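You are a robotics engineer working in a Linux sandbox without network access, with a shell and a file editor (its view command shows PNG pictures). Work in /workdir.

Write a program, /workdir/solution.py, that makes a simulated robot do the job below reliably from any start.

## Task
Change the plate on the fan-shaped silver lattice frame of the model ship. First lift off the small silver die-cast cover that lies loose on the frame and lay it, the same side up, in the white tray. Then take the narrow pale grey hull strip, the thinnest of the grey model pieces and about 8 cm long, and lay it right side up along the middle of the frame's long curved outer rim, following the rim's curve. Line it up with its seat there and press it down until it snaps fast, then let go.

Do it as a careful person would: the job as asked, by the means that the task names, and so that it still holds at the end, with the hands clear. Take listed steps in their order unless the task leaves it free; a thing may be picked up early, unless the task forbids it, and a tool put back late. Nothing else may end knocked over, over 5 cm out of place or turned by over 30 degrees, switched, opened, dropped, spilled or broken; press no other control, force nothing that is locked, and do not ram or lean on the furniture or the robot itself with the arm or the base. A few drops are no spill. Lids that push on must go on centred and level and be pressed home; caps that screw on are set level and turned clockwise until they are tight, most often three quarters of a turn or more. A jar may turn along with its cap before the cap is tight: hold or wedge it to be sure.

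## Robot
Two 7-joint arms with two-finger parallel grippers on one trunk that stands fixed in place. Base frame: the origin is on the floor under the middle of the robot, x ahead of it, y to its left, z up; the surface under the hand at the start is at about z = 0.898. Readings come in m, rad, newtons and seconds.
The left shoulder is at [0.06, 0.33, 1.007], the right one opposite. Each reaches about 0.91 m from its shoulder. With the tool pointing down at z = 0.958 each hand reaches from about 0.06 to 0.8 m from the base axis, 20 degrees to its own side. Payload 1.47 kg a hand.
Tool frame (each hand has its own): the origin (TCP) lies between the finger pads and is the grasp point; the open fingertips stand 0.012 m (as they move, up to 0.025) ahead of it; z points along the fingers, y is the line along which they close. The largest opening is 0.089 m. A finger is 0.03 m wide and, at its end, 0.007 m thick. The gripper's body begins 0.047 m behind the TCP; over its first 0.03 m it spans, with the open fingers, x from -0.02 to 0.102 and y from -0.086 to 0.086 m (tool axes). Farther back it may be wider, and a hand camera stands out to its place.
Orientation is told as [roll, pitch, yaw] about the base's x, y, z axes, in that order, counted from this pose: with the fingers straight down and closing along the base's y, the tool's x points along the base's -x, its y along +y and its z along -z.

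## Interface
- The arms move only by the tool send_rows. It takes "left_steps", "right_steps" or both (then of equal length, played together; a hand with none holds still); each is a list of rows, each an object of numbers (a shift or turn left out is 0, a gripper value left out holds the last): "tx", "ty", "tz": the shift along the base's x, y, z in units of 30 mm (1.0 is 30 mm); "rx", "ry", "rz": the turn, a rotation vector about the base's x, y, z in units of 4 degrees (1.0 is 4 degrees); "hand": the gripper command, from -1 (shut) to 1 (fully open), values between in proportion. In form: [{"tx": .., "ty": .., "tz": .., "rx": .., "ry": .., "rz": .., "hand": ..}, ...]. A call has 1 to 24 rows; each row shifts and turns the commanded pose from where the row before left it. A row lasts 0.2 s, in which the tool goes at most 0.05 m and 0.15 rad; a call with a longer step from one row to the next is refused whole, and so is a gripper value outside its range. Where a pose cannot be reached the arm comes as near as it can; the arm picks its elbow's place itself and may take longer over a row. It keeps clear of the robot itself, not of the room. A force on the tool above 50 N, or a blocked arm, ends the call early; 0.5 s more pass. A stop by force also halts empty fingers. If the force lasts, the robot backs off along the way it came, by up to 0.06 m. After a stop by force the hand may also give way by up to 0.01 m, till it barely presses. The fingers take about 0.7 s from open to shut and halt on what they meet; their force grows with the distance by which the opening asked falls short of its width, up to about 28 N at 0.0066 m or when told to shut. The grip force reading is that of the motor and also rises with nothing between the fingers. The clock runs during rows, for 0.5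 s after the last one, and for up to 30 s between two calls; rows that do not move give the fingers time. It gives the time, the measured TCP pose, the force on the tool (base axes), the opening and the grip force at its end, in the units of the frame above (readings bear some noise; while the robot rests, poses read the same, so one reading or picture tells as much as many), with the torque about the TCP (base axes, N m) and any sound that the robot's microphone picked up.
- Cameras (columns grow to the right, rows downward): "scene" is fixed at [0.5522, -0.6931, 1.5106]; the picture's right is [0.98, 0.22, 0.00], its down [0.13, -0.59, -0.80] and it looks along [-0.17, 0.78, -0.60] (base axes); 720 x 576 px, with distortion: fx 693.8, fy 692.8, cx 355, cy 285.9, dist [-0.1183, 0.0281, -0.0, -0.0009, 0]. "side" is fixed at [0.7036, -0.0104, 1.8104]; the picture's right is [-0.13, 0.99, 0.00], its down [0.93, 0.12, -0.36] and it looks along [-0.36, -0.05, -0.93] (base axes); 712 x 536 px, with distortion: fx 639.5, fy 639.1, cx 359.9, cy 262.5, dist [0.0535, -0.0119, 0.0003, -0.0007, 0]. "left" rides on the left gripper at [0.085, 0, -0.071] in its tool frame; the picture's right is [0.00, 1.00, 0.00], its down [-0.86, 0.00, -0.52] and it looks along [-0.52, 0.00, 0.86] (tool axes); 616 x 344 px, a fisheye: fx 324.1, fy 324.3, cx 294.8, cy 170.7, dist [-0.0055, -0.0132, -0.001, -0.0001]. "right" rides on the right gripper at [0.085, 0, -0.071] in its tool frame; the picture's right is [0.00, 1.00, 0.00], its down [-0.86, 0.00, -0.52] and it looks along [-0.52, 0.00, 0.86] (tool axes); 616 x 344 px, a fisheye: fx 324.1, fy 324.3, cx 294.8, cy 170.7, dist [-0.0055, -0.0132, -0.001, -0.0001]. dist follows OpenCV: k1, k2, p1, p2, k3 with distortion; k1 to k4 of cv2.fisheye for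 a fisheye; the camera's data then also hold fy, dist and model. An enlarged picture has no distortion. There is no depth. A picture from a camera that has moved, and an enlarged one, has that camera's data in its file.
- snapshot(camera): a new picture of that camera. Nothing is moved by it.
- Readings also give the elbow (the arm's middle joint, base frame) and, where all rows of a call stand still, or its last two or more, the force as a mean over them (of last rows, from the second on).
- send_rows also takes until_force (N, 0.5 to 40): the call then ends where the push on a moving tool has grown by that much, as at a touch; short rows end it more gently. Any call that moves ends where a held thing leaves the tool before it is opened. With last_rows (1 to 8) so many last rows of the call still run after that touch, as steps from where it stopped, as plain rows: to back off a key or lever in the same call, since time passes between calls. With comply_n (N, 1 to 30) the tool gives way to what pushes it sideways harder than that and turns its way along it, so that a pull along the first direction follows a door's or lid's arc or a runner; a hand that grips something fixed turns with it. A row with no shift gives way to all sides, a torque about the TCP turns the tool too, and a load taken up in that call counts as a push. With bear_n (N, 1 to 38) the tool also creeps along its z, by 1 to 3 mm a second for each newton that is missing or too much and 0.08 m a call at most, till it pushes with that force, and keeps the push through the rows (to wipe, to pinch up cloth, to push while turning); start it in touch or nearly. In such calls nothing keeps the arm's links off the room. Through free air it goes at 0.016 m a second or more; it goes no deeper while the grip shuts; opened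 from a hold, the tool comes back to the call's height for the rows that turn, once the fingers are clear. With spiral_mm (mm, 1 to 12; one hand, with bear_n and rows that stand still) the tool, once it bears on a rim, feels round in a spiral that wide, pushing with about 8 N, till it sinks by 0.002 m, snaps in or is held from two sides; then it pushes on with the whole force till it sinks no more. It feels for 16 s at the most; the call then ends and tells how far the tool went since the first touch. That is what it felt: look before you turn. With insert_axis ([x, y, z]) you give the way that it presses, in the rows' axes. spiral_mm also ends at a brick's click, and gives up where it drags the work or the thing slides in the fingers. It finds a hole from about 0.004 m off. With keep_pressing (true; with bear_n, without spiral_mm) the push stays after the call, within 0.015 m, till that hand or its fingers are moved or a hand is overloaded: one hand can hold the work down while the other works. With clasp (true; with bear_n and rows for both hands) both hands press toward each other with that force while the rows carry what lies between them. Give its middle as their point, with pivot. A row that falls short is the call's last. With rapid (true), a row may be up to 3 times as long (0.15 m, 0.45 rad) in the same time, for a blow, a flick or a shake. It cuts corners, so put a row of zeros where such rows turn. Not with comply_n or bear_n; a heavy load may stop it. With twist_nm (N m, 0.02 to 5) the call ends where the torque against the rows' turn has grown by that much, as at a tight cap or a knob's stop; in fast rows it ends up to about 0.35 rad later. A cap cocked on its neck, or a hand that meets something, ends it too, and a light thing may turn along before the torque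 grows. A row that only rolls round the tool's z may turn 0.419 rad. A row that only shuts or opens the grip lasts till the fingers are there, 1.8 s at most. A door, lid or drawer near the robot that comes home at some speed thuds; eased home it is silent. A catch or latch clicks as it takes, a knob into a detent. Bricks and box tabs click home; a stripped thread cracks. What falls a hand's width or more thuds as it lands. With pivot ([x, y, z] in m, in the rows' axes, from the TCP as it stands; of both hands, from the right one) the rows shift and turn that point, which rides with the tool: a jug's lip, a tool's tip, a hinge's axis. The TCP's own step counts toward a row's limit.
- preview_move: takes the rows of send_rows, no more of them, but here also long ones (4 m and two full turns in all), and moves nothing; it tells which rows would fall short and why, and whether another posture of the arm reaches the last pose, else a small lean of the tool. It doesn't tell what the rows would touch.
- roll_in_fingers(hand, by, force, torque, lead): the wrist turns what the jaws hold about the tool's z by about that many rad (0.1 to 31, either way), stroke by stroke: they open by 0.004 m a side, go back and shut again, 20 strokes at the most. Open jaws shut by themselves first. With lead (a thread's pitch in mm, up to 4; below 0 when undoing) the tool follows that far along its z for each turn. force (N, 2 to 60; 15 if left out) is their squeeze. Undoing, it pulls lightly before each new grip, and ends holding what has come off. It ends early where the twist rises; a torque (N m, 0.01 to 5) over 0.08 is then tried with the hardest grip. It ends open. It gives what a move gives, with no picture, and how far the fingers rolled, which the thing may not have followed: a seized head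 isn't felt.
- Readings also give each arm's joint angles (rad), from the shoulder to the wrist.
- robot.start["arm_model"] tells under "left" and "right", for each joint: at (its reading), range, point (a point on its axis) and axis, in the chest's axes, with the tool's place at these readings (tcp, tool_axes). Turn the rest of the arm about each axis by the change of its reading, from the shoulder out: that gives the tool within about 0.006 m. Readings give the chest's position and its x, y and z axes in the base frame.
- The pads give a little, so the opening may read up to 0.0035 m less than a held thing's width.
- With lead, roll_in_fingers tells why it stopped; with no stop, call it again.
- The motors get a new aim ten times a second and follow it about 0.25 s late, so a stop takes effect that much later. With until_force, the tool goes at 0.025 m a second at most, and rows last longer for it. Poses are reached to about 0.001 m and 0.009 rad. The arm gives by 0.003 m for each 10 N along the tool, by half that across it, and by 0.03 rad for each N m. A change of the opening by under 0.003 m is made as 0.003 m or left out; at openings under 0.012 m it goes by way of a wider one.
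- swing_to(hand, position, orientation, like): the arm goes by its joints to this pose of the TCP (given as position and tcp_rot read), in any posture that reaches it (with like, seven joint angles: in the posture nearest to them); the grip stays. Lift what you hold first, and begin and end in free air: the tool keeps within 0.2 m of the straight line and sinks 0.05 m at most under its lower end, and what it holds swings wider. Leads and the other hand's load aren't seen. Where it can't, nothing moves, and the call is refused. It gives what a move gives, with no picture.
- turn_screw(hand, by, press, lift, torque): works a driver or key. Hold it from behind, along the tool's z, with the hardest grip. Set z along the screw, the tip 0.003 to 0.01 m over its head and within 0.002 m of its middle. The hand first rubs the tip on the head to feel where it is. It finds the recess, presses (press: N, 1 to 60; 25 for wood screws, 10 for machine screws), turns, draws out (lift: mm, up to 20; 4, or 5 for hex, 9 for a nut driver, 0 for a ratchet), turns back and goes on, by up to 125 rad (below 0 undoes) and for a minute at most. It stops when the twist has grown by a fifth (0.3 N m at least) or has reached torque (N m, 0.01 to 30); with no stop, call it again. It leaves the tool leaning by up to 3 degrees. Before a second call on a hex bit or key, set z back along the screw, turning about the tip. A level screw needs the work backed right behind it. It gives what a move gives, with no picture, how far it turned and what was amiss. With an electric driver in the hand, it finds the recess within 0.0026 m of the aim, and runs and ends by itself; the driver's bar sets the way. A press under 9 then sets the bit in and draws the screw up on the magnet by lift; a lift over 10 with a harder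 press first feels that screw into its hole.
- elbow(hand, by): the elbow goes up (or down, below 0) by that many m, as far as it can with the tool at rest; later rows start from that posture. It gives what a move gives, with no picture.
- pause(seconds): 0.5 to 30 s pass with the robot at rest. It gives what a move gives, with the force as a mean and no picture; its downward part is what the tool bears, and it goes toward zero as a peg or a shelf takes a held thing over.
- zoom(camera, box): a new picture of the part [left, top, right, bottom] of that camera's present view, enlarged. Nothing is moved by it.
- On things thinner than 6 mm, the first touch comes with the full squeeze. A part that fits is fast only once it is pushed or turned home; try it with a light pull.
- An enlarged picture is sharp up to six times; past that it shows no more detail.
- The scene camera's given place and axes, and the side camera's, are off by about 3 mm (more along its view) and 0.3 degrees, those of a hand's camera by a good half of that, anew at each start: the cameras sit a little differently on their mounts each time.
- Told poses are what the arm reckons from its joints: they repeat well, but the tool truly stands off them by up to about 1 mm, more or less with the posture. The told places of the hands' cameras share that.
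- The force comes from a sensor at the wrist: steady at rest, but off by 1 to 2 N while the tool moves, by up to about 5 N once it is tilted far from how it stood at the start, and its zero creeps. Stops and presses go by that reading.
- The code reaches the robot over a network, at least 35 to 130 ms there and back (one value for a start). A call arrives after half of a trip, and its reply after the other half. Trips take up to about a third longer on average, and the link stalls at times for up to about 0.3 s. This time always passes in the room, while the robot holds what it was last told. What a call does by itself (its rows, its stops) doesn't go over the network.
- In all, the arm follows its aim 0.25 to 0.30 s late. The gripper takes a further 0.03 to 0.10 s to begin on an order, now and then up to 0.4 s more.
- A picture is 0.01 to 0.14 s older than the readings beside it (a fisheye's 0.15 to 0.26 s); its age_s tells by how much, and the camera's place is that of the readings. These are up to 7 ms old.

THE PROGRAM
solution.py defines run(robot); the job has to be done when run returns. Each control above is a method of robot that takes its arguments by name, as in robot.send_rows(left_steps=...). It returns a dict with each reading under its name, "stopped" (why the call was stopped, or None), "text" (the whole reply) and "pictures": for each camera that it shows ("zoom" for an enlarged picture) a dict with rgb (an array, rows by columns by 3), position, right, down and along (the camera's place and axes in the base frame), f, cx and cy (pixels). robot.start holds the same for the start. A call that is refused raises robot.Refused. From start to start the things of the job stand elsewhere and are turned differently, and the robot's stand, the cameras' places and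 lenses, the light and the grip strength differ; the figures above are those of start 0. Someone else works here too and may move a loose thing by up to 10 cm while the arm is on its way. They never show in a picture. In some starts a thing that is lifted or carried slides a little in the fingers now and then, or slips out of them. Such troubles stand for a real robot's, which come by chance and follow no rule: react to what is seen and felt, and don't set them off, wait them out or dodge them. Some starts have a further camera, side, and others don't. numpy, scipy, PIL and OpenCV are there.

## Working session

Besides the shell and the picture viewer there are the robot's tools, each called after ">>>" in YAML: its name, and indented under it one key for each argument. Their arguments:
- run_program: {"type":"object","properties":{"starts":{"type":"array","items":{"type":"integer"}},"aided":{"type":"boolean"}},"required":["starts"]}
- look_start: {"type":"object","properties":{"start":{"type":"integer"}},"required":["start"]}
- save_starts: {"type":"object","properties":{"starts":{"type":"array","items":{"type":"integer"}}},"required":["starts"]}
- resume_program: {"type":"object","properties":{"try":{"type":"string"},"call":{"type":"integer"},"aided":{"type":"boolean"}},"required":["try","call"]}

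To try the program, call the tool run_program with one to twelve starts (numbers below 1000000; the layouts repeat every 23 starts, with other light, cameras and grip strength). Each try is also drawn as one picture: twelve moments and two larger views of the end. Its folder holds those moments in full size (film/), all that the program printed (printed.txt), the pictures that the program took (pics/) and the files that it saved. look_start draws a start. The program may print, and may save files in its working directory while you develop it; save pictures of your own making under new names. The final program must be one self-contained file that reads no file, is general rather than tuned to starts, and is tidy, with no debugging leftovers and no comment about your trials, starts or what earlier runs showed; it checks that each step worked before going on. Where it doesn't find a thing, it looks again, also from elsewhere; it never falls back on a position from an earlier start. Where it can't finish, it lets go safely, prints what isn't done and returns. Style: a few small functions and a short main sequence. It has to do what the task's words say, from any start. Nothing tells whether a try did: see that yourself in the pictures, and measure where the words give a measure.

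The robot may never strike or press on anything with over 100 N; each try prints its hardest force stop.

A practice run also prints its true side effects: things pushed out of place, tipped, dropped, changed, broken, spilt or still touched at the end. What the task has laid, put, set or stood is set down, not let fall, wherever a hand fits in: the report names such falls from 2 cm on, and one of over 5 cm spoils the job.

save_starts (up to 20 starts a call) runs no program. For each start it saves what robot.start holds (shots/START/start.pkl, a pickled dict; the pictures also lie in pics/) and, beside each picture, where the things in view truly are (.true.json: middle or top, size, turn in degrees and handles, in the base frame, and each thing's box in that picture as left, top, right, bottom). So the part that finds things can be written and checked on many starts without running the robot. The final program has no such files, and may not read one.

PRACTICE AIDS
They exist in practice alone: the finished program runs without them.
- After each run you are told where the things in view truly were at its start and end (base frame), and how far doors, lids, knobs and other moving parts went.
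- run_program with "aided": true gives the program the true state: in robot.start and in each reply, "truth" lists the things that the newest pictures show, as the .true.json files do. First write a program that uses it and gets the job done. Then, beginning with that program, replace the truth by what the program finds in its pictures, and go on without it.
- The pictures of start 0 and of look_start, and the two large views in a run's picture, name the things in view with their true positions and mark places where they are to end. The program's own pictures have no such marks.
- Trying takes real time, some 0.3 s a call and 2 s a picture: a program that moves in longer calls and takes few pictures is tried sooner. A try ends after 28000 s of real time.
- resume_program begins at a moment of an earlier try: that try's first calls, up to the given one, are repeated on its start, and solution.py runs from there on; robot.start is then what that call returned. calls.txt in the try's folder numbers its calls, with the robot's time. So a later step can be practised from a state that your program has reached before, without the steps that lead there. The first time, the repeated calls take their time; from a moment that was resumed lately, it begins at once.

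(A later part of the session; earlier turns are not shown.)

>>> run_program:
  starts: [0,2,4,5,6,8,9,10]
  aided: true

```text
start 0: the program ran to its end; ended at 422 s after 313 calls; force stops 0; side effects: spine strip tipped; picture: runs/086_start0/film.png
truly, at the start (base frame, m): die-cast hull cover middle [0.451, -0.101, 0.912], turned -90.0 degrees; parts tray top [0.62, -0.05, 0.903], turned -90.0 degrees; metal ship frame middle [0.42, -0.1, 0.903], turned -90.0 degrees; narrow hull strip middle [0.349, 0.148, 0.899], turned -90.0 degrees; port frame screw middle [0.339, -0.056, 0.913], turned to -0.0 degrees (shut 0.0, open 3240.0); starboard frame screw middle [0.339, -0.144, 0.913], turned to -0.0 degrees (shut 0.0, open 3240.0); tweezers middle [0.596, 0.08, 0.905], turned -21.0 degrees; tweezers leg middle [0.591, 0.088, 0.905], turned to -0.0 degrees (shut 0.0, open 5.0); phone middle [0.595, 0.243, 0.906], turned -96.0 degrees; remote number 9 key middle [0.651, 0.16, 0.917], slid to -0.0 (shut 0.0, open 0.001); remote number 8 key middle [0.654, 0.17, 0.917], slid to -0.0 (shut 0.0, open 0.001); strip of black tape middle [0.549, -0.211, 0.9], turned -90.0 degrees; remote number 6 key middle [0.661, 0.157, 0.917], slid to -0.0 (shut 0.0, open 0.001); remote number 7 key middle [0.657, 0.181, 0.917], slid to -0.0 (shut 0.0, open 0.001); measuring cup middle [0.664, 0.11, 0.916], turned -90.0 degrees; remote number 5 key middle [0.664, 0.167, 0.917], slid to -0.0 (shut 0.0, open 0.001)
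truly, at the end (base frame, m): die-cast hull cover middle [0.621, -0.048, 0.909], turned -92.0 degrees; parts tray top [0.62, -0.05, 0.903], turned -90.0 degrees; metal ship frame middle [0.423, -0.099, 0.903], turned -91.0 degrees; narrow hull strip middle [0.519, -0.096, 0.903], turned -83.0 degrees; parts tray middle [0.62, -0.05, 0.91], turned -90.0 degrees; strip of black tape middle [0.549, -0.211, 0.9], turned -90.0 degrees; nipper handle middle [0.611, -0.227, 0.904], turned to -0.0 degrees (shut 0.0, open 16.0); port frame screw middle [0.343, -0.053, 0.913], turned to 0.0 degrees (shut 0.0, open 3240.0); starboard frame screw middle [0.342, -0.142, 0.913], turned to 0.0 degrees (shut 0.0, open 3240.0); tweezers middle [0.596, 0.08, 0.905], turned -21.0 degrees; tweezers leg middle [0.591, 0.088, 0.905], turned to -0.0 degrees (shut 0.0, open 5.0); sprue nippers middle [0.657, -0.23, 0.904], turned -106.0 degrees; large deck panel middle [0.715, -0.184, 0.905], turned -18.0 degrees; measuring cup middle [0.664, 0.11, 0.916], turned -90.0 degrees; computer mouse middle [0.611, -0.337, 0.918], turned -78.0 degrees; small deck panel middle [0.769, -0.049, 0.904], turned -68.0 degrees
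truly, parts that move: port frame screw turns from 0 (shut) to 3240 (open) degrees: -0 at the start, -0 to -0 on the way, 0 at the end; starboard frame screw turns from 0 (shut) to 3240 (open) degrees: -0 at the start, -0 to -0 on the way, 0 at the end; tweezers leg turns from 0 (shut) to 5 (open) degrees: -0 at the start, -0 to -0 on the way, -0 at the end; remote number 9 key slides from 0 (shut) to 1 (open) mm: -0 at the start, -0 to -0 on the way, -0 at the end; remote number 8 key slides from 0 (shut) to 1 (open) mm: -0 at the start, -0 to -0 on the way, -0 at the end; remote number 6 key slides from 0 (shut) to 1 (open) mm: -0 at the start, -0 to -0 on the way, -0 at the end; remote number 7 key slides from 0 (shut) to 1 (open) mm: -0 at the start, -0 to -0 on the way, -0 at the end; remote number 5 key slides from 0 (shut) to 1 (open) mm: -0 at the start, -0 to -0 on the way, -0 at the end
slips 2 short 0

start 2: the program ran to its end; ended at 516 s after 383 calls; force stops 2, the hardest at 50 N; side effects: spine strip tipped; spine strip is still touched; picture: runs/086_start2/film.png
truly, at the start (base frame, m): die-cast hull cover middle [0.421, -0.193, 0.912], turned -90.0 degrees; parts tray top [0.67, -0.05, 0.903], turned -90.0 degrees; metal ship frame middle [0.39, -0.192, 0.903], turned -90.0 degrees; narrow hull strip middle [0.399, 0.148, 0.899], turned -90.0 degrees; starboard frame screw middle [0.309, -0.236, 0.913], turned to -0.0 degrees (shut 0.0, open 3240.0); port frame screw middle [0.309, -0.148, 0.913], turned to -0.0 degrees (shut 0.0, open 3240.0); tweezers middle [0.646, 0.08, 0.905], turned -21.0 degrees; tweezers leg middle [0.641, 0.088, 0.905], turned to -0.0 degrees (shut 0.0, open 5.0); phone middle [0.645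, 0.243, 0.906], turned -96.0 degrees; parts tray middle [0.67, -0.05, 0.91], turned -90.0 degrees; remote number 9 key middle [0.701, 0.16, 0.917], slid to -0.0 (shut 0.0, open 0.001); measuring cup middle [0.714, 0.11, 0.916], turned -90.0 degrees; remote number 8 key middle [0.704, 0.17, 0.917], slid to -0.0 (shut 0.0, open 0.001); remote number 6 key middle [0.711, 0.157, 0.917], slid to -0.0 (shut 0.0, open 0.001); remote number 7 key middle [0.707, 0.181, 0.917], slid to -0.0 (shut 0.0, open 0.001); remote number 5 key middle [0.714, 0.167, 0.917], slid to -0.0 (shut 0.0, open 0.001)
truly, at the end (base frame, m): die-cast hull cover middle [0.665, -0.047, 0.909], turned -91.0 degrees; parts tray top [0.67, -0.05, 0.903], turned -90.0 degrees; metal ship frame middle [0.39, -0.191, 0.903], turned -89.0 degrees; narrow hull strip middle [0.408, -0.205, 1.006], turned -88.0 degrees; strip of black tape middle [0.599, -0.211, 0.9], turned -90.0 degrees; starboard frame screw middle [0.31, -0.236, 0.913], turned to 0.0 degrees (shut 0.0, open 3240.0); port frame screw middle [0.309, -0.148, 0.913], turned to 0.0 degrees (shut 0.0, open 3240.0); nipper handle middle [0.661, -0.227, 0.904], turned to -0.0 degrees (shut 0.0, open 16.0); computer mouse middle [0.661, -0.337, 0.918], turned -78.0 degrees; sprue nippers middle [0.707, -0.23, 0.904], turned -106.0 degrees; parts tray middle [0.67, -0.05, 0.91], turned -90.0 degrees; window insert middle [0.649, -0.402, 0.901], turned -19.0 degrees; window insert middle [0.659, -0.403, 0.901], turned -7.0 degrees; window insert middle [0.684, -0.388, 0.901], turned -40.0 degrees; window insert middle [0.676, -0.398, 0.901], turned -86.0 degrees; window insert middle [0.669, -0.408, 0.901], turned -63.0 degrees
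truly, parts that move: starboard frame screw turns from 0 (shut) to 3240 (open) degrees: -0 at the start, -0 to -0 on the way, 0 at the end; port frame screw turns from 0 (shut) to 3240 (open) degrees: -0 at the start, -0 to -0 on the way, 0 at the end; tweezers leg turns from 0 (shut) to 5 (open) degrees: -0 at the start, -0 to -0 on the way, -0 at the end; remote number 9 key slides from 0 (shut) to 1 (open) mm: -0 at the start, -0 to -0 on the way, -0 at the end; remote number 8 key slides from 0 (shut) to 1 (open) mm: -0 at the start, -0 to -0 on the way, -0 at the end; remote number 6 key slides from 0 (shut) to 1 (open) mm: -0 at the start, -0 to -0 on the way, -0 at the end; remote number 7 key slides from 0 (shut) to 1 (open) mm: -0 at the start, -0 to -0 on the way, -0 at the end; remote number 5 key slides from 0 (shut) to 1 (open) mm: -0 at the start, -0 to -0 on the way, -0 at the end
slips 2 short 0

start 4: the program ran to its end; ended at 539 s after 362 calls; force stops 0; side effects: none; picture: runs/086_start4/film.png
truly, at the start (base frame, m): die-cast hull cover middle [0.421, -0.161, 0.912], turned -90.0 degrees; parts tray top [0.67, 0.0, 0.903], turned -90.0 degrees; metal ship frame middle [0.39, -0.16, 0.903], turned -90.0 degrees; narrow hull strip middle [0.399, 0.198, 0.899], turned -90.0 degrees; strip of black tape middle [0.599, -0.161, 0.9], turned -90.0 degrees; nipper handle middle [0.661, -0.177, 0.904], turned to -0.0 degrees (shut 0.0, open 16.0); tweezers middle [0.646, 0.13, 0.905], turned -21.0 degrees; tweezers leg middle [0.641, 0.138, 0.905], turned to -0.0 degrees (shut 0.0, open 5.0); computer mouse middle [0.661, -0.287, 0.918], turned -78.0 degrees; parts tray middle [0.67, 0.0, 0.91], turned -90.0 degrees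; sprue nippers middle [0.707, -0.18, 0.904], turned -106.0 degrees; phone middle [0.645, 0.293, 0.906], turned -96.0 degrees; remote number 9 key middle [0.701, 0.21, 0.917], slid to -0.0 (shut 0.0, open 0.001); measuring cup middle [0.714, 0.16, 0.916], turned -90.0 degrees; model holder stand middle [0.61, -0.442, 0.93], turned -90.0 degrees; remote number 8 key middle [0.704, 0.22, 0.917], slid to -0.0 (shut 0.0, open 0.001)
truly, at the end (base frame, m): die-cast hull cover middle [0.667, 0.004, 0.909], turned -92.0 degrees; parts tray top [0.67, 0.0, 0.903], turned -90.0 degrees; metal ship frame middle [0.391, -0.16, 0.903], turned -91.0 degrees; narrow hull strip middle [0.449, -0.171, 0.906], turned -69.0 degrees; starboard frame screw middle [0.31, -0.202, 0.913], turned to 0.0 degrees (shut 0.0, open 3240.0); port frame screw middle [0.312, -0.114, 0.913], turned to 0.0 degrees (shut 0.0, open 3240.0); strip of black tape middle [0.599, -0.161, 0.9], turned -90.0 degrees; nipper handle middle [0.661, -0.177, 0.904], turned to -0.0 degrees (shut 0.0, open 16.0); computer mouse middle [0.661, -0.287, 0.918], turned -78.0 degrees; sprue nippers middle [0.707, -0.18, 0.904], turned -106.0 degrees; parts tray middle [0.67, 0.0, 0.91], turned -90.0 degrees; pink sanding stick middle [0.651, -0.385, 0.902], turned -28.0 degrees; model holder stand middle [0.61, -0.442, 0.93], turned -90.0 degrees; short sanding stick middle [0.677, -0.38, 0.901], turned -33.0 degrees; large deck panel middle [0.765, -0.134, 0.905], turned -18.0 degrees; black paint jar cap middle [0.712, -0.377, 0.939], turned -165.0 degrees
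truly, parts that move: nipper handle turns from 0 (shut) to 16 (open) degrees: -0 at the start, -0 to -0 on the way, -0 at the end; tweezers leg turns from 0 (shut) to 5 (open) degrees: -0 at the start, -0 to -0 on the way, -0 at the end; remote number 9 key slides from 0 (shut) to 1 (open) mm: -0 at the start, -0 to -0 on the way, -0 at the end; remote number 8 key slides from 0 (shut) to 1 (open) mm: -0 at the start, -0 to -0 on the way, -0 at the end; work light key slides from 0 (shut) to 1 (open) mm: -0 at the start, -0 to -0 on the way, -0 at the end; port frame screw turns from 0 (shut) to 3240 (open) degrees: -0 at the start, -0 to -0 on the way, 0 at the end; starboard frame screw turns from 0 (shut) to 3240 (open) degrees: -0 at the start, -0 to -0 on the way, 0 at the end; torch button slides from 0 (shut) to 2 (open) mm: -0 at the start, -0 to -0 on the way, -0 at the end
slips 1 short 0

start 5: the program ran to its end; ended at 536 s after 369 calls; force stops 0; side effects: none; picture: runs/086_start5/film.png
truly, at the start (base frame, m): die-cast hull cover middle [0.496, -0.051, 0.912], turned -90.0 degrees; parts tray top [0.67, 0.0, 0.903], turned -90.0 degrees; metal ship frame middle [0.465, -0.05, 0.903], turned -90.0 degrees; narrow hull strip middle [0.399, 0.198, 0.899], turned -90.0 degrees; strip of black tape middle [0.599, -0.161, 0.9], turned -90.0 degrees; tweezers middle [0.646, 0.13, 0.905], turned -21.0 degrees; tweezers leg middle [0.641, 0.138, 0.905], turned to -0.0 degrees (shut 0.0, open 5.0); nipper handle middle [0.661, -0.177, 0.904], turned to -0.0 degrees (shut 0.0, open 16.0); phone middle [0.645, 0.293, 0.906], turned -96.0 degrees; computer mouse middle [0.661, -0.287, 0.918], turned -78.0 degrees; parts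 tray middle [0.67, 0.0, 0.91], turned -90.0 degrees
truly, at the end (base frame, m): die-cast hull cover middle [0.672, 0.001, 0.909], turned 89.0 degrees; parts tray top [0.67, 0.0, 0.903], turned -90.0 degrees; metal ship frame middle [0.467, -0.054, 0.903], turned -90.0 degrees; narrow hull strip middle [0.474, 0.06, 0.908], turned -91.0 degrees; tweezers middle [0.646, 0.13, 0.905], turned -21.0 degrees; tweezers leg middle [0.641, 0.138, 0.905], turned to -0.0 degrees (shut 0.0, open 5.0); parts tray middle [0.67, 0.0, 0.91], turned -90.0 degrees; measuring cup middle [0.714, 0.16, 0.916], turned -90.0 degrees; strip of black tape middle [0.599, -0.161, 0.9], turned -90.0 degrees; remote number 9 key middle [0.701, 0.21, 0.917], slid to -0.0 (shut 0.0, open 0.001); wooden stick middle [0.723, 0.177, 0.911], turned 141.0 degrees; remote number 6 key middle [0.711, 0.207, 0.917], slid to -0.0 (shut 0.0, open 0.001); remote number 8 key middle [0.704, 0.22, 0.917], slid to -0.0 (shut 0.0, open 0.001); remote number 3 key middle [0.721, 0.204, 0.917], slid to -0.0 (shut 0.0, open 0.001); long screwdriver middle [0.693, 0.196, 0.904], turned 156.0 degrees; remote number 5 key middle [0.714, 0.217, 0.917], slid to -0.0 (shut 0.0, open 0.001)
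truly, parts that move: tweezers leg turns from 0 (shut) to 5 (open) degrees: -0 at the start, -0 to -0 on the way, -0 at the end; nipper handle turns from 0 (shut) to 16 (open) degrees: -0 at the start, -0 to -0 on the way, -0 at the end; work light key slides from 0 (shut) to 1 (open) mm: -0 at the start, -0 to -0 on the way, -0 at the end; lamp remote key slides from 0 (shut) to 1 (open) mm: -0 at the start, -0 to -0 on the way, -0 at the end; work light dimmer key slides from 0 (shut) to 1 (open) mm: -0 at the start, -0 to -0 on the way, -0 at the end; remote number 9 key slides from 0 (shut) to 1 (open) mm: -0 at the start, -0 to -0 on the way, -0 at the end; port frame screw turns from 0 (shut) to 3240 (open) degrees: -0 at the start, -0 to -0 on the way, 0 at the end; starboard frame screw turns from 0 (shut) to 3240 (open) degrees: -0 at the start, -0 to -0 on the way, 0 at the end
slips 3 short 0

start 6: the program ran to its end; ended at 560 s after 410 calls; force stops 0; side effects: none; picture: runs/086_start6/film.png
truly, at the start (base frame, m): die-cast hull cover middle [0.503, -0.101, 0.912], turned -90.0 degrees; parts tray top [0.67, -0.05, 0.903], turned -90.0 degrees; metal ship frame middle [0.472, -0.1, 0.903], turned -90.0 degrees; narrow hull strip middle [0.399, 0.148, 0.899], turned -90.0 degrees; strip of black tape middle [0.599, -0.211, 0.9], turned -90.0 degrees; nipper handle middle [0.661, -0.227, 0.904], turned to -0.0 degrees (shut 0.0, open 16.0); tweezers middle [0.646, 0.08, 0.905], turned -21.0 degrees; tweezers leg middle [0.641, 0.088, 0.905], turned to -0.0 degrees (shut 0.0, open 5.0); parts tray middle [0.67, -0.05, 0.91], turned -90.0 degrees; phone middle [0.645, 0.243, 0.906], turned -96.0 degrees; computer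 mouse middle [0.661, -0.337, 0.918], turned -78.0 degrees; sprue nippers middle [0.707, -0.23, 0.904], turned -106.0 degrees; remote number 9 key middle [0.701, 0.16, 0.917], slid to -0.0 (shut 0.0, open 0.001); remote number 8 key middle [0.704, 0.17, 0.917], slid to -0.0 (shut 0.0, open 0.001); cable clip middle [0.607, 0.355, 0.906], turned -62.0 degrees; remote number 7 key middle [0.707, 0.181, 0.917], slid to -0.0 (shut 0.0, open 0.001)
truly, at the end (base frame, m): die-cast hull cover middle [0.675, -0.042, 0.909], turned 88.0 degrees; parts tray top [0.67, -0.05, 0.903], turned -90.0 degrees; metal ship frame middle [0.471, -0.1, 0.903], turned -90.0 degrees; narrow hull strip middle [0.532, -0.11, 0.906], turned -66.0 degrees; starboard frame screw middle [0.391, -0.145, 0.913], turned to 0.0 degrees (shut 0.0, open 3240.0); strip of black tape middle [0.599, -0.211, 0.9], turned -90.0 degrees; parts tray middle [0.67, -0.05, 0.91], turned -90.0 degrees; nipper handle middle [0.661, -0.227, 0.904], turned to -0.0 degrees (shut 0.0, open 16.0); tweezers middle [0.646, 0.08, 0.905], turned -21.0 degrees; sprue nippers middle [0.707, -0.23, 0.904], turned -106.0 degrees; tweezers leg middle [0.641, 0.088, 0.905], turned to -0.0 degrees (shut 0.0, open 5.0); large deck panel middle [0.765, -0.184, 0.905], turned -18.0 degrees; computer mouse middle [0.661, -0.337, 0.918], turned -78.0 degrees; measuring cup middle [0.714, 0.11, 0.916], turned -90.0 degrees; small screw middle [0.821, -0.12, 0.906], turned 17.0 degrees; wooden stick middle [0.723, 0.127, 0.911], turned 141.0 degrees
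truly, parts that move: nipper handle turns from 0 (shut) to 16 (open) degrees: -0 at the start, -0 to -0 on the way, -0 at the end; tweezers leg turns from 0 (shut) to 5 (open) degrees: -0 at the start, -0 to -0 on the way, -0 at the end; remote number 9 key slides from 0 (shut) to 1 (open) mm: -0 at the start, -0 to -0 on the way, -0 at the end; remote number 8 key slides from 0 (shut) to 1 (open) mm: -0 at the start, -0 to -0 on the way, -0 at the end; remote number 7 key slides from 0 (shut) to 1 (open) mm: -0 at the start, -0 to -0 on the way, -0 at the end; work light key slides from 0 (shut) to 1 (open) mm: -0 at the start, -0 to -0 on the way, -0 at the end; camera record key slides from 0 (shut) to 1 (open) mm: -0 at the start, -0 to -0 on the way, -0 at the end; port frame screw turns from 0 (shut) to 3240 (open) degrees: -0 at the start, -0 to -0 on the way, 0 at the end
slips 7 short 0

start 8: the program ran to its end; ended at 523 s after 398 calls; force stops 0; side effects: none; picture: runs/086_start8/film.png
truly, at the start (base frame, m): die-cast hull cover middle [0.421, 0.002, 0.912], turned -90.0 degrees; parts tray top [0.67, 0.0, 0.903], turned -90.0 degrees; metal ship frame middle [0.39, 0.003, 0.903], turned -90.0 degrees; narrow hull strip middle [0.399, 0.198, 0.899], turned -90.0 degrees; strip of black tape middle [0.599, -0.161, 0.9], turned -90.0 degrees; tweezers middle [0.646, 0.13, 0.905], turned -21.0 degrees; tweezers leg middle [0.641, 0.138, 0.905], turned to -0.0 degrees (shut 0.0, open 5.0); nipper handle middle [0.661, -0.177, 0.904], turned to -0.0 degrees (shut 0.0, open 16.0); phone middle [0.645, 0.293, 0.906], turned -96.0 degrees; parts tray middle [0.67, 0.0, 0.91], turned -90.0 degrees; computer mouse middle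 [0.661, -0.287, 0.918], turned -78.0 degrees; remote number 9 key middle [0.701, 0.21, 0.917], slid to -0.0 (shut 0.0, open 0.001); remote number 8 key middle [0.704, 0.22, 0.917], slid to -0.0 (shut 0.0, open 0.001); cable clip middle [0.607, 0.405, 0.906], turned -62.0 degrees
truly, at the end (base frame, m): die-cast hull cover middle [0.665, -0.006, 0.909], turned -92.0 degrees; parts tray top [0.67, 0.0, 0.903], turned -90.0 degrees; metal ship frame middle [0.388, 0.003, 0.903], turned -90.0 degrees; narrow hull strip middle [0.432, 0.11, 0.904], turned -111.0 degrees; tweezers middle [0.646, 0.13, 0.905], turned -21.0 degrees; tweezers leg middle [0.641, 0.138, 0.905], turned to -0.0 degrees (shut 0.0, open 5.0); parts tray middle [0.67, 0.0, 0.91], turned -90.0 degrees; measuring cup middle [0.714, 0.16, 0.916], turned -90.0 degrees; remote number 9 key middle [0.701, 0.21, 0.917], slid to -0.0 (shut 0.0, open 0.001); phone middle [0.645, 0.293, 0.906], turned -96.0 degrees; strip of black tape middle [0.599, -0.161, 0.9], turned -90.0 degrees; remote number 8 key middle [0.704, 0.22, 0.917], slid to -0.0 (shut 0.0, open 0.001); remote number 6 key middle [0.711, 0.207, 0.917], slid to -0.0 (shut 0.0, open 0.001); wooden stick middle [0.723, 0.177, 0.911], turned 141.0 degrees; remote number 7 key middle [0.707, 0.231, 0.917], slid to -0.0 (shut 0.0, open 0.001); remote number 5 key middle [0.714, 0.217, 0.917], slid to -0.0 (shut 0.0, open 0.001)
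truly, parts that move: tweezers leg turns from 0 (shut) to 5 (open) degrees: -0 at the start, -0 to -0 on the way, -0 at the end; nipper handle turns from 0 (shut) to 16 (open) degrees: -0 at the start, -0 to -0 on the way, -0 at the end; remote number 9 key slides from 0 (shut) to 1 (open) mm: -0 at the start, -0 to -0 on the way, -0 at the end; remote number 8 key slides from 0 (shut) to 1 (open) mm: -0 at the start, -0 to -0 on the way, -0 at the end; remote number 6 key slides from 0 (shut) to 1 (open) mm: -0 at the start, -0 to -0 on the way, -0 at the end; starboard frame screw turns from 0 (shut) to 3240 (open) degrees: -0 at the start, -0 to -0 on the way, 0 at the end; port frame screw turns from 0 (shut) to 3240 (open) degrees: -0 at the start, -0 to -0 on the way, 0 at the end; torch button slides from 0 (shut) to 2 (open) mm: -0 at the start, -0 to -0 on the way, -0 at the end
slips 9 short 0

start 9: the program ran to its end; ended at 562 s after 384 calls; force stops 0; side effects: none; picture: runs/086_start9/film.png
truly, at the start (base frame, m): die-cast hull cover middle [0.48, -0.101, 0.912], turned -90.0 degrees; parts tray top [0.67, -0.05, 0.903], turned -90.0 degrees; metal ship frame middle [0.449, -0.1, 0.903], turned -90.0 degrees; narrow hull strip middle [0.399, 0.148, 0.899], turned -90.0 degrees; tweezers middle [0.646, 0.08, 0.905], turned -21.0 degrees; tweezers leg middle [0.641, 0.088, 0.905], turned to -0.0 degrees (shut 0.0, open 5.0); strip of black tape middle [0.599, -0.211, 0.9], turned -90.0 degrees; phone middle [0.645, 0.243, 0.906], turned -96.0 degrees; cable clip middle [0.607, 0.355, 0.906], turned -62.0 degrees; remote number 9 key middle [0.701, 0.16, 0.917], slid to -0.0 (shut 0.0, open 0.001); remote number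 8 key middle [0.704, 0.17, 0.917], slid to -0.0 (shut 0.0, open 0.001); remote number 7 key middle [0.707, 0.181, 0.917], slid to -0.0 (shut 0.0, open 0.001); remote number 6 key middle [0.711, 0.157, 0.917], slid to -0.0 (shut 0.0, open 0.001); remote number 5 key middle [0.714, 0.167, 0.917], slid to -0.0 (shut 0.0, open 0.001); measuring cup middle [0.714, 0.11, 0.916], turned -90.0 degrees; nipper handle middle [0.661, -0.227, 0.904], turned to -0.0 degrees (shut 0.0, open 16.0)
truly, at the end (base frame, m): die-cast hull cover middle [0.675, -0.052, 0.909], turned 89.0 degrees; parts tray top [0.67, -0.05, 0.903], turned -90.0 degrees; metal ship frame middle [0.45, -0.1, 0.903], turned -90.0 degrees; narrow hull strip middle [0.474, -0.05, 0.908], turned -114.0 degrees; port frame screw middle [0.369, -0.056, 0.913], turned to 0.0 degrees (shut 0.0, open 3240.0); parts tray middle [0.67, -0.05, 0.91], turned -90.0 degrees; tweezers middle [0.646, 0.08, 0.905], turned -21.0 degrees; tweezers leg middle [0.641, 0.088, 0.905], turned to -0.0 degrees (shut 0.0, open 5.0); strip of black tape middle [0.599, -0.211, 0.9], turned -90.0 degrees; nipper handle middle [0.661, -0.227, 0.904], turned to -0.0 degrees (shut 0.0, open 16.0); measuring cup middle [0.714, 0.11, 0.916], turned -90.0 degrees; wooden stick middle [0.723, 0.127, 0.911], turned 141.0 degrees; remote number 9 key middle [0.701, 0.16, 0.917], slid to -0.0 (shut 0.0, open 0.001); remote number 6 key middle [0.711, 0.157, 0.917], slid to -0.0 (shut 0.0, open 0.001); long screwdriver middle [0.693, 0.146, 0.904], turned 156.0 degrees; remote number 8 key middle [0.704, 0.17, 0.917], slid to -0.0 (shut 0.0, open 0.001)
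truly, parts that move: tweezers leg turns from 0 (shut) to 5 (open) degrees: -0 at the start, -0 to -0 on the way, -0 at the end; remote number 9 key slides from 0 (shut) to 1 (open) mm: -0 at the start, -0 to -0 on the way, -0 at the end; remote number 8 key slides from 0 (shut) to 1 (open) mm: -0 at the start, -0 to -0 on the way, -0 at the end; remote number 7 key slides from 0 (shut) to 1 (open) mm: -0 at the start, -0 to -0 on the way, -0 at the end; remote number 6 key slides from 0 (shut) to 1 (open) mm: -0 at the start, -0 to -0 on the way, -0 at the end; remote number 5 key slides from 0 (shut) to 1 (open) mm: -0 at the start, -0 to -0 on the way, -0 at the end; nipper handle turns from 0 (shut) to 16 (open) degrees: -0 at the start, -0 to -0 on the way, -0 at the end; work light key slides from 0 (shut) to 1 (open) mm: -0 at the start, -0 to -0 on the way, -0 at the end
slips 1 short 0

start 10: the program ran to its end; ended at 620 s after 418 calls; force stops 0; side effects: spine strip tipped; picture: runs/086_start10/film.png
truly, at the start (base frame, m): die-cast hull cover middle [0.458, -0.051, 0.912], turned -90.0 degrees; parts tray top [0.67, 0.0, 0.903], turned -90.0 degrees; metal ship frame middle [0.427, -0.05, 0.903], turned -90.0 degrees; narrow hull strip middle [0.399, 0.198, 0.899], turned -90.0 degrees; strip of black tape middle [0.599, -0.161, 0.9], turned -90.0 degrees; tweezers middle [0.646, 0.13, 0.905], turned -21.0 degrees; tweezers leg middle [0.641, 0.138, 0.905], turned to -0.0 degrees (shut 0.0, open 5.0); nipper handle middle [0.661, -0.177, 0.904], turned to -0.0 degrees (shut 0.0, open 16.0); phone middle [0.645, 0.293, 0.906], turned -96.0 degrees; parts tray middle [0.67, 0.0, 0.91], turned -90.0 degrees; computer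 mouse middle [0.661, -0.287, 0.918], turned -78.0 degrees; remote number 9 key middle [0.701, 0.211, 0.917], slid to -0.0 (shut 0.0, open 0.001); cable clip middle [0.607, 0.405, 0.906], turned -62.0 degrees; remote number 8 key middle [0.704, 0.221, 0.917], slid to -0.0 (shut 0.0, open 0.001); remote number 7 key middle [0.707, 0.231, 0.917], slid to -0.0 (shut 0.0, open 0.001); sprue nippers middle [0.707, -0.18, 0.904], turned -106.0 degrees
truly, at the end (base frame, m): die-cast hull cover middle [0.669, 0.001, 0.909], turned -92.0 degrees; parts tray top [0.67, 0.0, 0.903], turned -90.0 degrees; metal ship frame middle [0.427, -0.051, 0.903], turned -90.0 degrees; narrow hull strip middle [0.486, -0.059, 0.907], turned -70.0 degrees; strip of black tape middle [0.599, -0.161, 0.9], turned -90.0 degrees; parts tray middle [0.67, 0.0, 0.91], turned -90.0 degrees; nipper handle middle [0.661, -0.177, 0.904], turned to -0.0 degrees (shut 0.0, open 16.0); tweezers middle [0.646, 0.13, 0.905], turned -21.0 degrees; tweezers leg middle [0.641, 0.138, 0.905], turned to -0.0 degrees (shut 0.0, open 5.0); sprue nippers middle [0.707, -0.18, 0.904], turned -106.0 degrees; computer mouse middle [0.661, -0.287, 0.918], turned -78.0 degrees; large deck panel middle [0.765, -0.134, 0.905], turned -18.0 degrees; measuring cup middle [0.714, 0.16, 0.916], turned -90.0 degrees; wooden stick middle [0.723, 0.178, 0.911], turned 141.0 degrees; remote number 9 key middle [0.701, 0.211, 0.917], slid to -0.0 (shut 0.0, open 0.001); window insert middle [0.649, -0.352, 0.901], turned -19.0 degrees
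truly, parts that move: tweezers leg turns from 0 (shut) to 5 (open) degrees: -0 at the start, -0 to -0 on the way, -0 at the end; nipper handle turns from 0 (shut) to 16 (open) degrees: -0 at the start, -0 to -0 on the way, -0 at the end; remote number 9 key slides from 0 (shut) to 1 (open) mm: -0 at the start, -0 to -0 on the way, -0 at the end; remote number 8 key slides from 0 (shut) to 1 (open) mm: -0 at the start, -0 to -0 on the way, -0 at the end; remote number 7 key slides from 0 (shut) to 1 (open) mm: -0 at the start, -0 to -0 on the way, -0 at the end; work light key slides from 0 (shut) to 1 (open) mm: -0 at the start, -0 to -0 on the way, -0 at the end; port frame screw turns from 0 (shut) to 3240 (open) degrees: -0 at the start, -0 to -0 on the way, 0 at the end; starboard frame screw turns from 0 (shut) to 3240 (open) degrees: -0 at the start, -0 to -0 on the way, 0 at the end
slips 3 short 4
```

```bash
cd /workdir; for d in runs/086_*; do echo "== $d"; grep -v "^drop" $d/res.txt; done
```

```text
== runs/086_start0
  57 try0 (-43,16,7|-108,15) under -36..-17 c -27 z8.9 op8.5 g21 up op8.5 load0.3 LOST
  95 try0 (-27,-11,8|-111,19) under -3..7 c 3 boss(13,21) z8.7 op9.2 g20 up op9.2 load0.3 LOST
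  134 try0 (-51,65,9|-80,18) under -12..-4 c -33 boss(-11,22) z8.2 op8.5 g20 up op8.5 load0.2 HOME
  172 try0 (-25,-7,8|-74,15) under -8..0 c -12 boss(20,-11) z10.1 op9.2 g18 up op9.2 load0.3 HOME
  210 try0 (8,6,1|-86,178) under - c -27 boss(10,20) z8.5 op6.5 g1 EMPTY
  227 try1 (7,6,1|-85,178) under -34..-16 c -39 z8.5 op5.6 g1 EMPTY
  243 try2 (7,6,1|-85,178) under -35..-32 c -15 boss(10,9) z10.3 op5.2 g0 EMPTY
  259 try3 (7,6,1|-85,178) drag
  275 try4 (5,4,5|-83,104) UNSEEN
  288 try5 (5,4,5|-83,104) UNSEEN
  301 try6 (5,4,5|-83,104) UNSEEN
GIVEN UP
== runs/086_start10
  59 try0 (-49,61,9|-84,12) under -3..5 c -21 boss(-12,20) z8.7 op10.7 g0 EMPTY
  75 try1 (-45,63,9|-88,12) under -5..4 c 18 boss(-16,-22) z9.1 op9.2 g19 up op9.2 load0.6 HOME
  113 try0 (-41,24,10|-87,14) under -27..36 c -27 z9.1 op4.0 g5 EMPTY
  130 try1 (-39,24,6|-87,17) under -29..34 c -39 z9.2 op8.0 g20 up op8.0 load0.2 LOST
  168 try0 (-65,115,9|-94,12) under -35..15 c 6 z9.2 op8.8 g18 up op8.8 load0.2 HOME
  207 try0 (4,-2,9|-36,24) under -3..16 c 36 boss(12,-20) z8.7 op8.8 g21 up op8.8 load0.3 HOME
  249 try0 (-40,28,10|-93,14) under -32..33 c -27 z9.1 op2.3 g5 EMPTY
  265 try1 (-34,29,10|-94,176) under -32..35 c 15 z9.0 op9.2 g19 up op9.2 load-0.1 HOME
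  305 try0 (-6,-9,10|-116,1) under -6..25 c 42 boss(-7,-20) z8.9 op8.0 g22 up op8.0 load0.2 HOME
  343 try0 (-38,24,6|-87,15) under -30..34 c -27 z9.3 op8.0 g21 up op8.0 load0.5 LOST
  381 try0 (-110,50,10|-116,165) under 1..27 c 27 z9.2 op8.8 g20 up op8.8 load0.5 HOME
== runs/086_start2
  69 try0 (-17,-5,10|-76,178) under -6..34 c 6 boss(-11,9) z10.9 op5.9 g1 EMPTY
  85 try1 (-17,-5,10|-70,178) under -7..35 c -18 boss(-21,6) z10.2 op6.6 g22 up op6.6 load0.3 HOME
  124 try0 (-30,-13,8|-110,166) under -16..-6 c -12 boss(-14,-22) z9.4 op9.0 g18 up op9.0 load0.4 HOME
  161 try0 (-25,-12,10|-49,177) under -36..35 c -24 z9.4 op7.0 g18 up op6.6 load0.6 HOME
  199 try0 (-37,-17,7|-51,170) under -34..-11 c -27 z9.4 op8.6 g22 up op8.6 load-0.1 HOME
  237 try0 (-45,81,7|-87,15) under -26..-17 c -6 boss(-18,-20) z9.5 op8.6 g20 up op8.6 load0.5 LOST
  275 try0 (13,-6,1|-87,178) under - c 0 boss(17,9) z10.3 op5.5 g0 EMPTY
  291 try1 (13,-6,1|-87,178) drag
  307 try2 (9,-7,1|-89,178) under - c -12 boss(13,-8) z11.1 op5.5 g0 EMPTY
  323 try3 (9,-7,1|-89,178) drag
  339 try4 (7,-7,1|-91,178) under - c 30 boss(10,-20) z11.0 op5.1 g0 EMPTY
  355 try5 (8,-8,1|-92,178) drag
  371 try6 (-20,-8,108|-90,143) UNSEEN
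GIVEN UP
== runs/086_start4
  57 try0 (-32,4,9|-74,21) under -13..-3 c -18 boss(24,-10) z8.6 op9.4 g18 up op9.4 load0.1 LOST
  96 try0 (-37,38,10|-105,5) under 21..33 c 27 z8.4 op9.0 g19 up op9.0 load-0.2 HOME
  134 try0 (-53,72,8|-99,168) under 9..36 c 39 boss(7,-20) z8.5 op8.2 g22 up op8.2 load0.6 HOME
  172 try0 (-31,-1,9|-100,12) under -5..3 c 3 z8.4 op9.7 g18 up op9.7 load0.4 HOME
  210 try0 (-45,105,10|-67,138) under -30..36 c -27 z8.6 op9.0 g20 up op8.6 load0.2 HOME
  248 try0 (-33,2,10|-85,164) free -18 z0.4 op9.4 g18 up op9.4 load1.2 HOME
  285 try0 (-47,66,9|-114,14) under -34..0 c -36 boss(-10,20) z8.6 op8.2 g22 up op8.2 load0.1 HOME
  323 try0 (-35,5,9|-77,20) under -15..-6 c -15 z8.6 op9.4 g20 up op9.4 load0.4 LOST
== runs/086_start5
  66 try0 (-25,5,9|-92,18) under -10..-3 c -15 boss(23,-4) z9.3 op9.2 g19 up op9.2 load0.2 LOST
  105 try0 (-47,57,9|-87,12) under 0..8 c 21 boss(-14,-20) z9.1 op9.2 g20 up op9.2 load0.8 HOME
  143 try0 (-91,92,8|-84,166) under -19..-7 c -27 z9.2 op8.9 g20 up op8.9 load0.0 HOME
  181 try0 (-38,6,10|-80,165) under 5..14 c 15 z9.3 op9.2 g20 up op9.2 load0.7 HOME
  218 try0 (-92,96,8|-96,162) under -19..-5 c -27 z9.1 op8.9 g19 up op8.9 load0.7 HOME
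  256 try0 (-49,77,8|-95,169) under 13..24 c 3 boss(12,20) z9.2 op7.9 g19 up op7.9 load-0.4 HOME
  294 try0 (-59,70,9|-82,160) under 5..35 c 0 boss(5,21) z9.2 op8.3 g21 up op8.3 load0.2 LOST
  332 try0 (-43,17,7|-137,20) under -35..-12 c -27 z9.0 op8.3 g21 up op8.3 load0.6 LOST
== runs/086_start6
  76 try0 (-25,-6,9|-75,16) under 0..9 c 6 boss(21,-20) z9.0 op9.2 g18 up op9.2 load0.9 HOME
  114 try0 (-71,113,9|-86,12) under -35..10 c -27 z8.8 op0.0 g0 EMPTY
  130 try1 (-65,113,8|-80,20) under 3..14 c 6 z9.1 op9.2 g19 up op9.2 load0.5 HOME
  166 try0 (-54,79,7|-98,14) under -36..-15 c -3 boss(-4,-20) z9.0 op8.4 g20 up op8.4 load0.3 LOST
  204 try0 (-45,22,6|-94,16) under -34..34 c -27 z8.8 op8.0 g21 up op8.0 load1.0 LOST
  243 try0 (-40,52,10|-110,177) under -19..36 c -18 boss(23,21) z9.4 op7.1 g21 up op7.1 load0.6 HOME
  281 try0 (-39,32,10|-96,176) under -36..31 c -27 z9.0 op8.4 g19 up op8.4 load0.6 LOST
  318 try0 (-42,-4,10|-83,178) under -6..2 c 3 z9.1 op9.2 g21 up op8.8 load0.6 LOST
  336 try1 (-113,150,1|-85,178) free 0 z0.1 op9.2 g18 up op9.2 load0.4 HOME
  373 try0 (-60,73,9|-90,30) under -36..2 c -36 boss(-1,20) z9.0 op8.4 g20 up op8.4 load0.4 HOME
== runs/086_start8
  85 try0 (-10,-1,11|-71,173) under -2..36 c 39 boss(-2,-21) z8.5 op7.5 g22 up op7.5 load0.2 HOME
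  123 try0 (-38,47,8|-67,169) free 24 z-0.3 op8.8 g19 up op8.8 load0.0 HOME
  160 try0 (-59,78,8|-87,30) under -36..-6 c 0 boss(-3,-21) z8.7 op4.5 g18 LOST
  177 try1 (-58,80,8|-96,18) under -35..-5 c -27 boss(0,3) z8.5 op8.5 g19 up op8.5 load0.2 HOME
  215 try0 (-51,100,10|-68,9) free -3 z0.5 op9.2 g19 up op9.5 load0.3 LOST
  269 try0 (-50,26,10|-106,176) under -35..36 c 24 z8.6 op6.7 g23 LOST
  286 try1 (-52,26,10|-102,176) under -36..36 c 27 z8.5 op8.0 g20 up op8.5 load0.0 HOME
  324 try0 (-6,1,11|-92,166) under -35..35 c -6 boss(-3,2) z8.7 op8.5 g18 up op8.5 load0.2 LOST
  363 try0 (-51,82,7|-64,18) under -27..36 c -27 boss(-20,7) z9.7 op7.5 g23 up op7.5 load0.0 LOST
== runs/086_start9
  57 try0 (-48,-5,9|-38,9) under -5..17 c -3 z8.6 op9.2 g18 up op9.2 load0.4 HOME
  95 try0 (-39,-6,9|-104,19) under 2..11 c 9 z8.9 op9.2 g19 up op9.2 load0.4 HOME
  134 try0 (-30,-7,8|-86,17) free -18 z0.8 op9.2 g21 up op9.2 load0.3 HOME
  171 try0 (-31,-9,9|-66,168) under -13..-1 c -9 z8.7 op8.9 g20 up op8.9 load-0.1 HOME
  208 try0 (-38,-16,7|-44,11) under 11..30 c 27 z8.7 op8.9 g19 up op8.9 load-0.3 HOME
  250 try0 (-12,-6,9|-134,159) under -21..2 c -42 boss(10,21) z2.1 op6.3 g0 EMPTY
  267 try1 (-13,-7,9|-134,159) under -21..1 c -27 boss(10,6) z10.4 op8.9 g20 up op8.9 load-0.1 HOME
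  305 try0 (-55,43,11|-84,157) under -18..35 c 9 boss(6,-21) z8.7 op9.6 g18 up op9.6 load-0.3 HOME
  347 try0 (-41,17,7|-105,15) under -36..-16 c -27 z8.8 op8.5 g22 up op8.5 load0.4 LOST
```

```bash
cd /workdir; sed -n '/^292 /,/^372 /p' runs/086_start2/log.txt | grep -E "TRUE|drag|touch_down|findZg UPT|fit frame|STOP" | cut -c1-220; echo; sed -n '/^259 /,/^278 /p' runs/086_start0/log.txt | grep -E "TRUE|drag|touch_down|findZg UPT|fit frame|STOP" | cut -c1-220; grep -c "left the tool" runs/086_*/log.txt; grep -h -B0 "left the tool" runs/086_*/log.txt | cut -c1-120
```

```text
      fit frame (480.5 -191.0 907.0 | 0.00 0.00 0.00) -> (480.9 -187.4 908.2 | 0.15 -0.19 0.36) 0.65
298 418.9 R send<touch_down n=24 {'until_force': 2.5} p=[499.3, -189.6, 924.9] rot=[0.0, 0.3, -87.0] F=[-0.3, 0.3, 0.7] op=0.0 g=23 STOP the force on t 
      TRUE narrow hull strip ([0.494, -0.197, 0.899], -88.0, 176)
299 420.2 R send<touch_down n=12 {'until_force': 2.5} p=[499.5, -189.6, 924.9] rot=[0.0, 0.3, -87.0] F=[-0.6, 0.0, 0.9] op=0.0 g=23 STOP the force on t 
300 423.8 R send<drag n=15 {'bear_n': 6} p=[516.2, -188.3, 922.4] rot=[-0.1, 0.2, -87.0] F=[-3.5, 0.5, 5.4] op=0.0 g=22  
      TRUE narrow hull strip ([0.49, -0.198, 0.899], -89.0, 178)
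##   291 try1 (13,-6,1|-87,178) drag
      findZg UPT (488.5 -190.7 901.2 | -1.80 2.23 -179.11) 0.82 0.15
      fit frame (480.5 -191.0 907.0 | 0.00 0.00 0.00) -> (479.7 -187.4 906.6 | 0.11 -0.01 0.37) 0.66
314 438.6 R send<touch_down n=24 {'until_force': 2.5} p=[490.0, -178.4, 934.1] rot=[-0.1, 0.0, -89.3] F=[-0.8, 0.3, 1.4] op=18.7 g=0 STOP the force on t 
315 439.9 R send<touch_down n=21 {'until_force': 2.5} p=[490.1, -178.5, 934.1] rot=[-0.1, 0.0, -89.3] F=[-0.5, 0.4, 0.9] op=18.7 g=1 STOP the force on t 
      findZg UPT (488.9 -190.1 902.1 | -1.36 1.20 -179.09) 0.76 0.16
      fit frame (480.5 -191.0 907.0 | 0.00 0.00 0.00) -> (480.8 -186.9 908.2 | 0.10 -0.08 0.37) 0.67
330 457.4 R send<touch_down n=24 {'until_force': 2.5} p=[496.9, -189.7, 925.3] rot=[-0.1, -0.1, -89.2] F=[-0.3, 0.5, 0.2] op=0.0 g=23 STOP the force on the tool passed its limit at 50 N (the readings are from after the s
      TRUE narrow hull strip ([0.49, -0.198, 0.899], -92.0, 178)
331 458.8 R send<touch_down n=13 {'until_force': 2.5} p=[497.4, -189.5, 925.2] rot=[-0.1, -0.1, -89.2] F=[-0.7, 0.4, 0.8] op=0.0 g=1 STOP the force on t 
      TRUE narrow hull strip ([0.49, -0.198, 0.899], -92.0, 176)
332 462.4 R send<drag n=15 {'bear_n': 6} p=[514.6, -189.3, 922.7] rot=[-0.2, 0.0, -89.2] F=[-3.6, 0.3, 5.7] op=0.0 g=0  
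      TRUE narrow hull strip ([0.488, -0.198, 0.899], -91.0, 178)
##   323 try3 (9,-7,1|-89,178) drag
      findZg UPT (486.7 -191.2 900.7 | -0.78 0.48 178.98) 0.67 0.14
      fit frame (480.5 -191.0 907.0 | 0.00 0.00 0.00) -> (480.4 -187.4 907.4 | 0.15 -0.18 0.41) 0.69
346 476.7 R send<touch_down n=24 {'until_force': 2.5} p=[488.8, -221.0, 934.0] rot=[0.0, 0.0, -91.0] F=[-0.4, 0.3, 0.8] op=18.7 g=0 STOP the force on t 
347 478.0 R send<touch_down n=21 {'until_force': 2.5} p=[488.8, -221.0, 934.0] rot=[0.0, 0.0, -91.0] F=[-0.6, 0.1, 0.9] op=18.7 g=1 STOP the force on t 
      TRUE narrow hull strip ([0.489, -0.198, 0.899], -92.0, 178)
      TRUE metal ship frame ([0.39, -0.191, 0.903], -89.0, 0)
      findZg UPT (487.4 -191.4 901.4 | -1.41 2.54 178.33) 0.75 0.15
      fit frame (480.5 -189.4 907.0 | 0.00 0.00 1.00) -> (481.0 -187.0 907.6 | 0.13 -0.09 0.56) 0.68
362 494.9 R send<touch_down n=24 {'until_force': 2.5} p=[494.3, -191.7, 924.9] rot=[-0.1, 0.0, -91.8] F=[-0.2, 0.2, 0.6] op=0.0 g=23 STOP the force on t 
      TRUE narrow hull strip ([0.488, -0.198, 0.899], -92.0, 176)
363 496.3 R send<touch_down n=12 {'until_force': 2.5} p=[494.3, -191.8, 924.9] rot=[-0.1, 0.0, -91.8] F=[-0.2, 0.0, 0.9] op=0.0 g=23 STOP the force on t 
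364 499.9 R send<drag n=15 {'bear_n': 6} p=[510.8, -191.4, 924.5] rot=[-0.2, 0.1, -91.7] F=[-3.9, 1.2, 5.6] op=0.0 g=23  
      TRUE narrow hull strip ([0.503, -0.198, 0.901], -91.0, 141)
      TRUE narrow hull strip ([0.505, -0.199, 0.971], -90.0, 143)
      TRUE narrow hull strip ([0.505, -0.199, 0.975], -90.0, 143)
##   355 try5 (8,-8,1|-92,178) drag
      TRUE narrow hull strip ([0.499, -0.199, 0.974], -90.0, 143)
      TRUE narrow hull strip ([0.499, -0.199, 0.989], -90.0, 143)
      TRUE narrow hull strip ([0.46, -0.198, 1.002], -90.0, 143)
      TRUE narrow hull strip ([0.46, -0.198, 1.006], -90.0, 143)

      findZg UPT (520.8 -87.4 901.6 | -4.33 0.77 -174.34) 0.69 0.42
      fit frame (513.5 -100.6 907.0 | 0.00 0.00 -1.00) -> (514.1 -101.6 901.2 | -0.14 0.01 -0.94) 0.63
266 378.2 R send<touch_down n=24 {'until_force': 2.5} p=[528.0, -86.4, 924.1] rot=[0.0, -0.1, -84.8] F=[0.0, -0.2, 0.6] op=0.0 g=23 STOP the force on t 
      TRUE narrow hull strip ([0.519, -0.096, 0.903], -83.0, 104)
267 379.5 R send<touch_down n=11 {'until_force': 2.5} p=[527.9, -86.5, 924.1] rot=[0.0, -0.1, -84.7] F=[-0.3, -0.2, 0.5] op=0.0 g=23 STOP the force on t 
268 383.1 R send<drag n=15 {'bear_n': 6} p=[544.7, -84.1, 924.0] rot=[-0.1, 0.0, -84.7] F=[-4.4, -0.8, 6.1] op=0.0 g=23  
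##   259 try3 (7,6,1|-85,178) drag
runs/086_start0/log.txt:2
runs/086_start10/log.txt:3
runs/086_start2/log.txt:2
runs/086_start4/log.txt:1
runs/086_start5/log.txt:3
runs/086_start6/log.txt:7
runs/086_start8/log.txt:9
runs/086_start9/log.txt:1
 70 105.7 R send<touch_down n=24 {'until_force': 2.5} p=[353.6, 150.8, 925.8] rot=[-0.2, -0.1, -90.1] F=[-0.1, -0.1, 0.2
--
109 164.3 R send<touch_down n=13 {'until_force': 2.5} p=[353.7, 150.5, 925.7] rot=[0.0, 0.6, -90.3] F=[-0.2, 0.0, -0.1] 
--
 69 109.8 L send<open n=1  p=[470.3, -10.9, 931.8] rot=[-0.3, -0.2, 95.0] F=[-1.0, 0.1, 2.6] op=10.7 g=0 STOP the held t
--
143 217.4 L send<touch_down n=24 {'until_force': 2.5} p=[407.7, 193.8, 926.6] rot=[0.1, -0.3, 89.6] F=[-0.3, 0.1, 0.0] o
--
356 528.9 L send<touch_down n=24 {'until_force': 2.5} p=[407.2, 194.3, 926.4] rot=[0.0, 0.4, 90.0] F=[-0.4, 0.4, -0.2] o
--
102 144.8 R send<follow n=4  p=[409.5, 152.7, 935.6] rot=[0.1, 0.2, -93.5] F=[-0.5, 0.5, 0.3] op=5.9 g=0 STOP the held t
--
250 359.2 R send<touch_down n=24 {'until_force': 2.5} p=[409.5, 153.0, 927.3] rot=[0.3, -0.2, -93.6] F=[-0.5, 0.4, 0.3] 
--
338 504.7 R send<touch_down n=14 {'until_force': 2.5} p=[400.9, 199.4, 924.9] rot=[0.4, -0.1, -89.9] F=[-0.9, -0.5, 2.1]
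--
 80 124.3 L send<touch_down n=14 {'until_force': 2.5} p=[398.7, 197.3, 925.2] rot=[-0.2, 0.2, 89.6] F=[0.4, 0.2, 0.9] op
--
307 446.8 L send<touch_down n=24 {'until_force': 2.5} p=[399.7, 198.2, 928.9] rot=[0.0, -0.1, 89.6] F=[0.5, 0.5, 0.1] op
--
345 504.2 L send<touch_down n=24 {'until_force': 2.5} p=[399.0, 198.8, 926.2] rot=[0.3, 0.3, 90.1] F=[0.8, 0.5, 0.6] op=
--
 14  25.3 R send<follow n=3  p=[501.6, -96.6, 949.3] rot=[-0.2, 0.1, -90.0] F=[0.6, -0.1, -0.3] op=16.0 g=0 STOP the hel
--
160 218.6 R send<follow n=13  p=[538.4, -69.3, 942.2] rot=[0.0, -0.2, 88.5] F=[0.1, 0.0, 0.2] op=6.1 g=0 STOP the held t
--
179 246.5 R send<touch_down n=24 {'until_force': 2.5} p=[404.7, 147.3, 925.7] rot=[-0.1, 0.3, 90.4] F=[0.1, -0.3, 0.8] o
--
219 303.1 R send<touch_down n=16 {'until_force': 2.5} p=[402.9, 148.0, 925.5] rot=[0.0, -0.1, 90.4] F=[0.4, -0.3, 1.2] o
--
237 327.9 R send<follow n=4  p=[493.2, -35.0, 943.5] rot=[-28.6, 0.0, 72.7] F=[0.4, 0.0, 0.6] op=6.1 g=0 STOP the held t
--
293 404.2 R send<follow n=12  p=[404.1, 147.0, 949.7] rot=[0.0, 0.2, 90.4] F=[-0.3, -0.1, 0.8] op=5.3 g=0 STOP the held 
--
330 451.2 R send<follow n=14  p=[434.9, 81.7, 951.0] rot=[0.0, 0.3, 92.3] F=[0.1, 0.3, 0.7] op=5.7 g=0 STOP the held thi
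--
 15  23.7 L send<follow n=12  p=[475.2, 1.8, 949.2] rot=[0.0, -0.2, 53.9] F=[0.0, -0.1, 0.1] op=18.0 g=0 STOP the held t
--
171 227.0 L send<follow n=5  p=[417.9, 80.5, 944.3] rot=[0.2, -0.1, 93.2] F=[0.3, -0.5, 0.5] op=6.0 g=0 STOP the held th
--
227 302.4 L send<follow n=5  p=[406.0, 181.8, 942.3] rot=[0.4, -0.2, 90.4] F=[0.1, -0.6, 0.5] op=2.0 g=0 STOP the held t
--
244 322.3 L send<follow n=10  p=[418.3, 143.1, 941.3] rot=[0.0, -0.2, 89.1] F=[0.0, -0.8, 0.7] op=6.5 g=0 STOP the held 
--
263 346.6 L send<follow n=4  p=[441.6, 23.6, 944.0] rot=[28.8, 0.1, 72.8] F=[0.1, -0.6, 0.3] op=6.0 g=0 STOP the held th
--
280 367.3 L send<follow n=5  p=[421.4, 6.9, 950.1] rot=[0.0, 0.0, 73.9] F=[0.1, -0.4, 0.3] op=5.3 g=0 STOP the held thin
--
337 444.2 L send<follow n=9  p=[404.9, 181.7, 951.5] rot=[-0.2, 0.0, 90.0] F=[0.0, -1.0, 0.7] op=5.3 g=0 STOP the held t
--
376 496.5 L send<touch_down n=24 {'until_force': 2.5} p=[406.4, 182.3, 926.6] rot=[0.2, -0.1, 90.3] F=[0.2, -0.7, 0.7] o
--
393 518.1 L send<follow n=8  p=[432.5, 84.6, 941.6] rot=[0.1, 0.0, 87.4] F=[0.6, -1.0, 1.0] op=5.3 g=0 STOP the held thi
--
360 529.6 R send<touch_down n=24 {'until_force': 2.5} p=[401.6, 149.7, 925.7] rot=[0.0, -0.3, -90.4] F=[0.2, -0.1, -0.1]
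```

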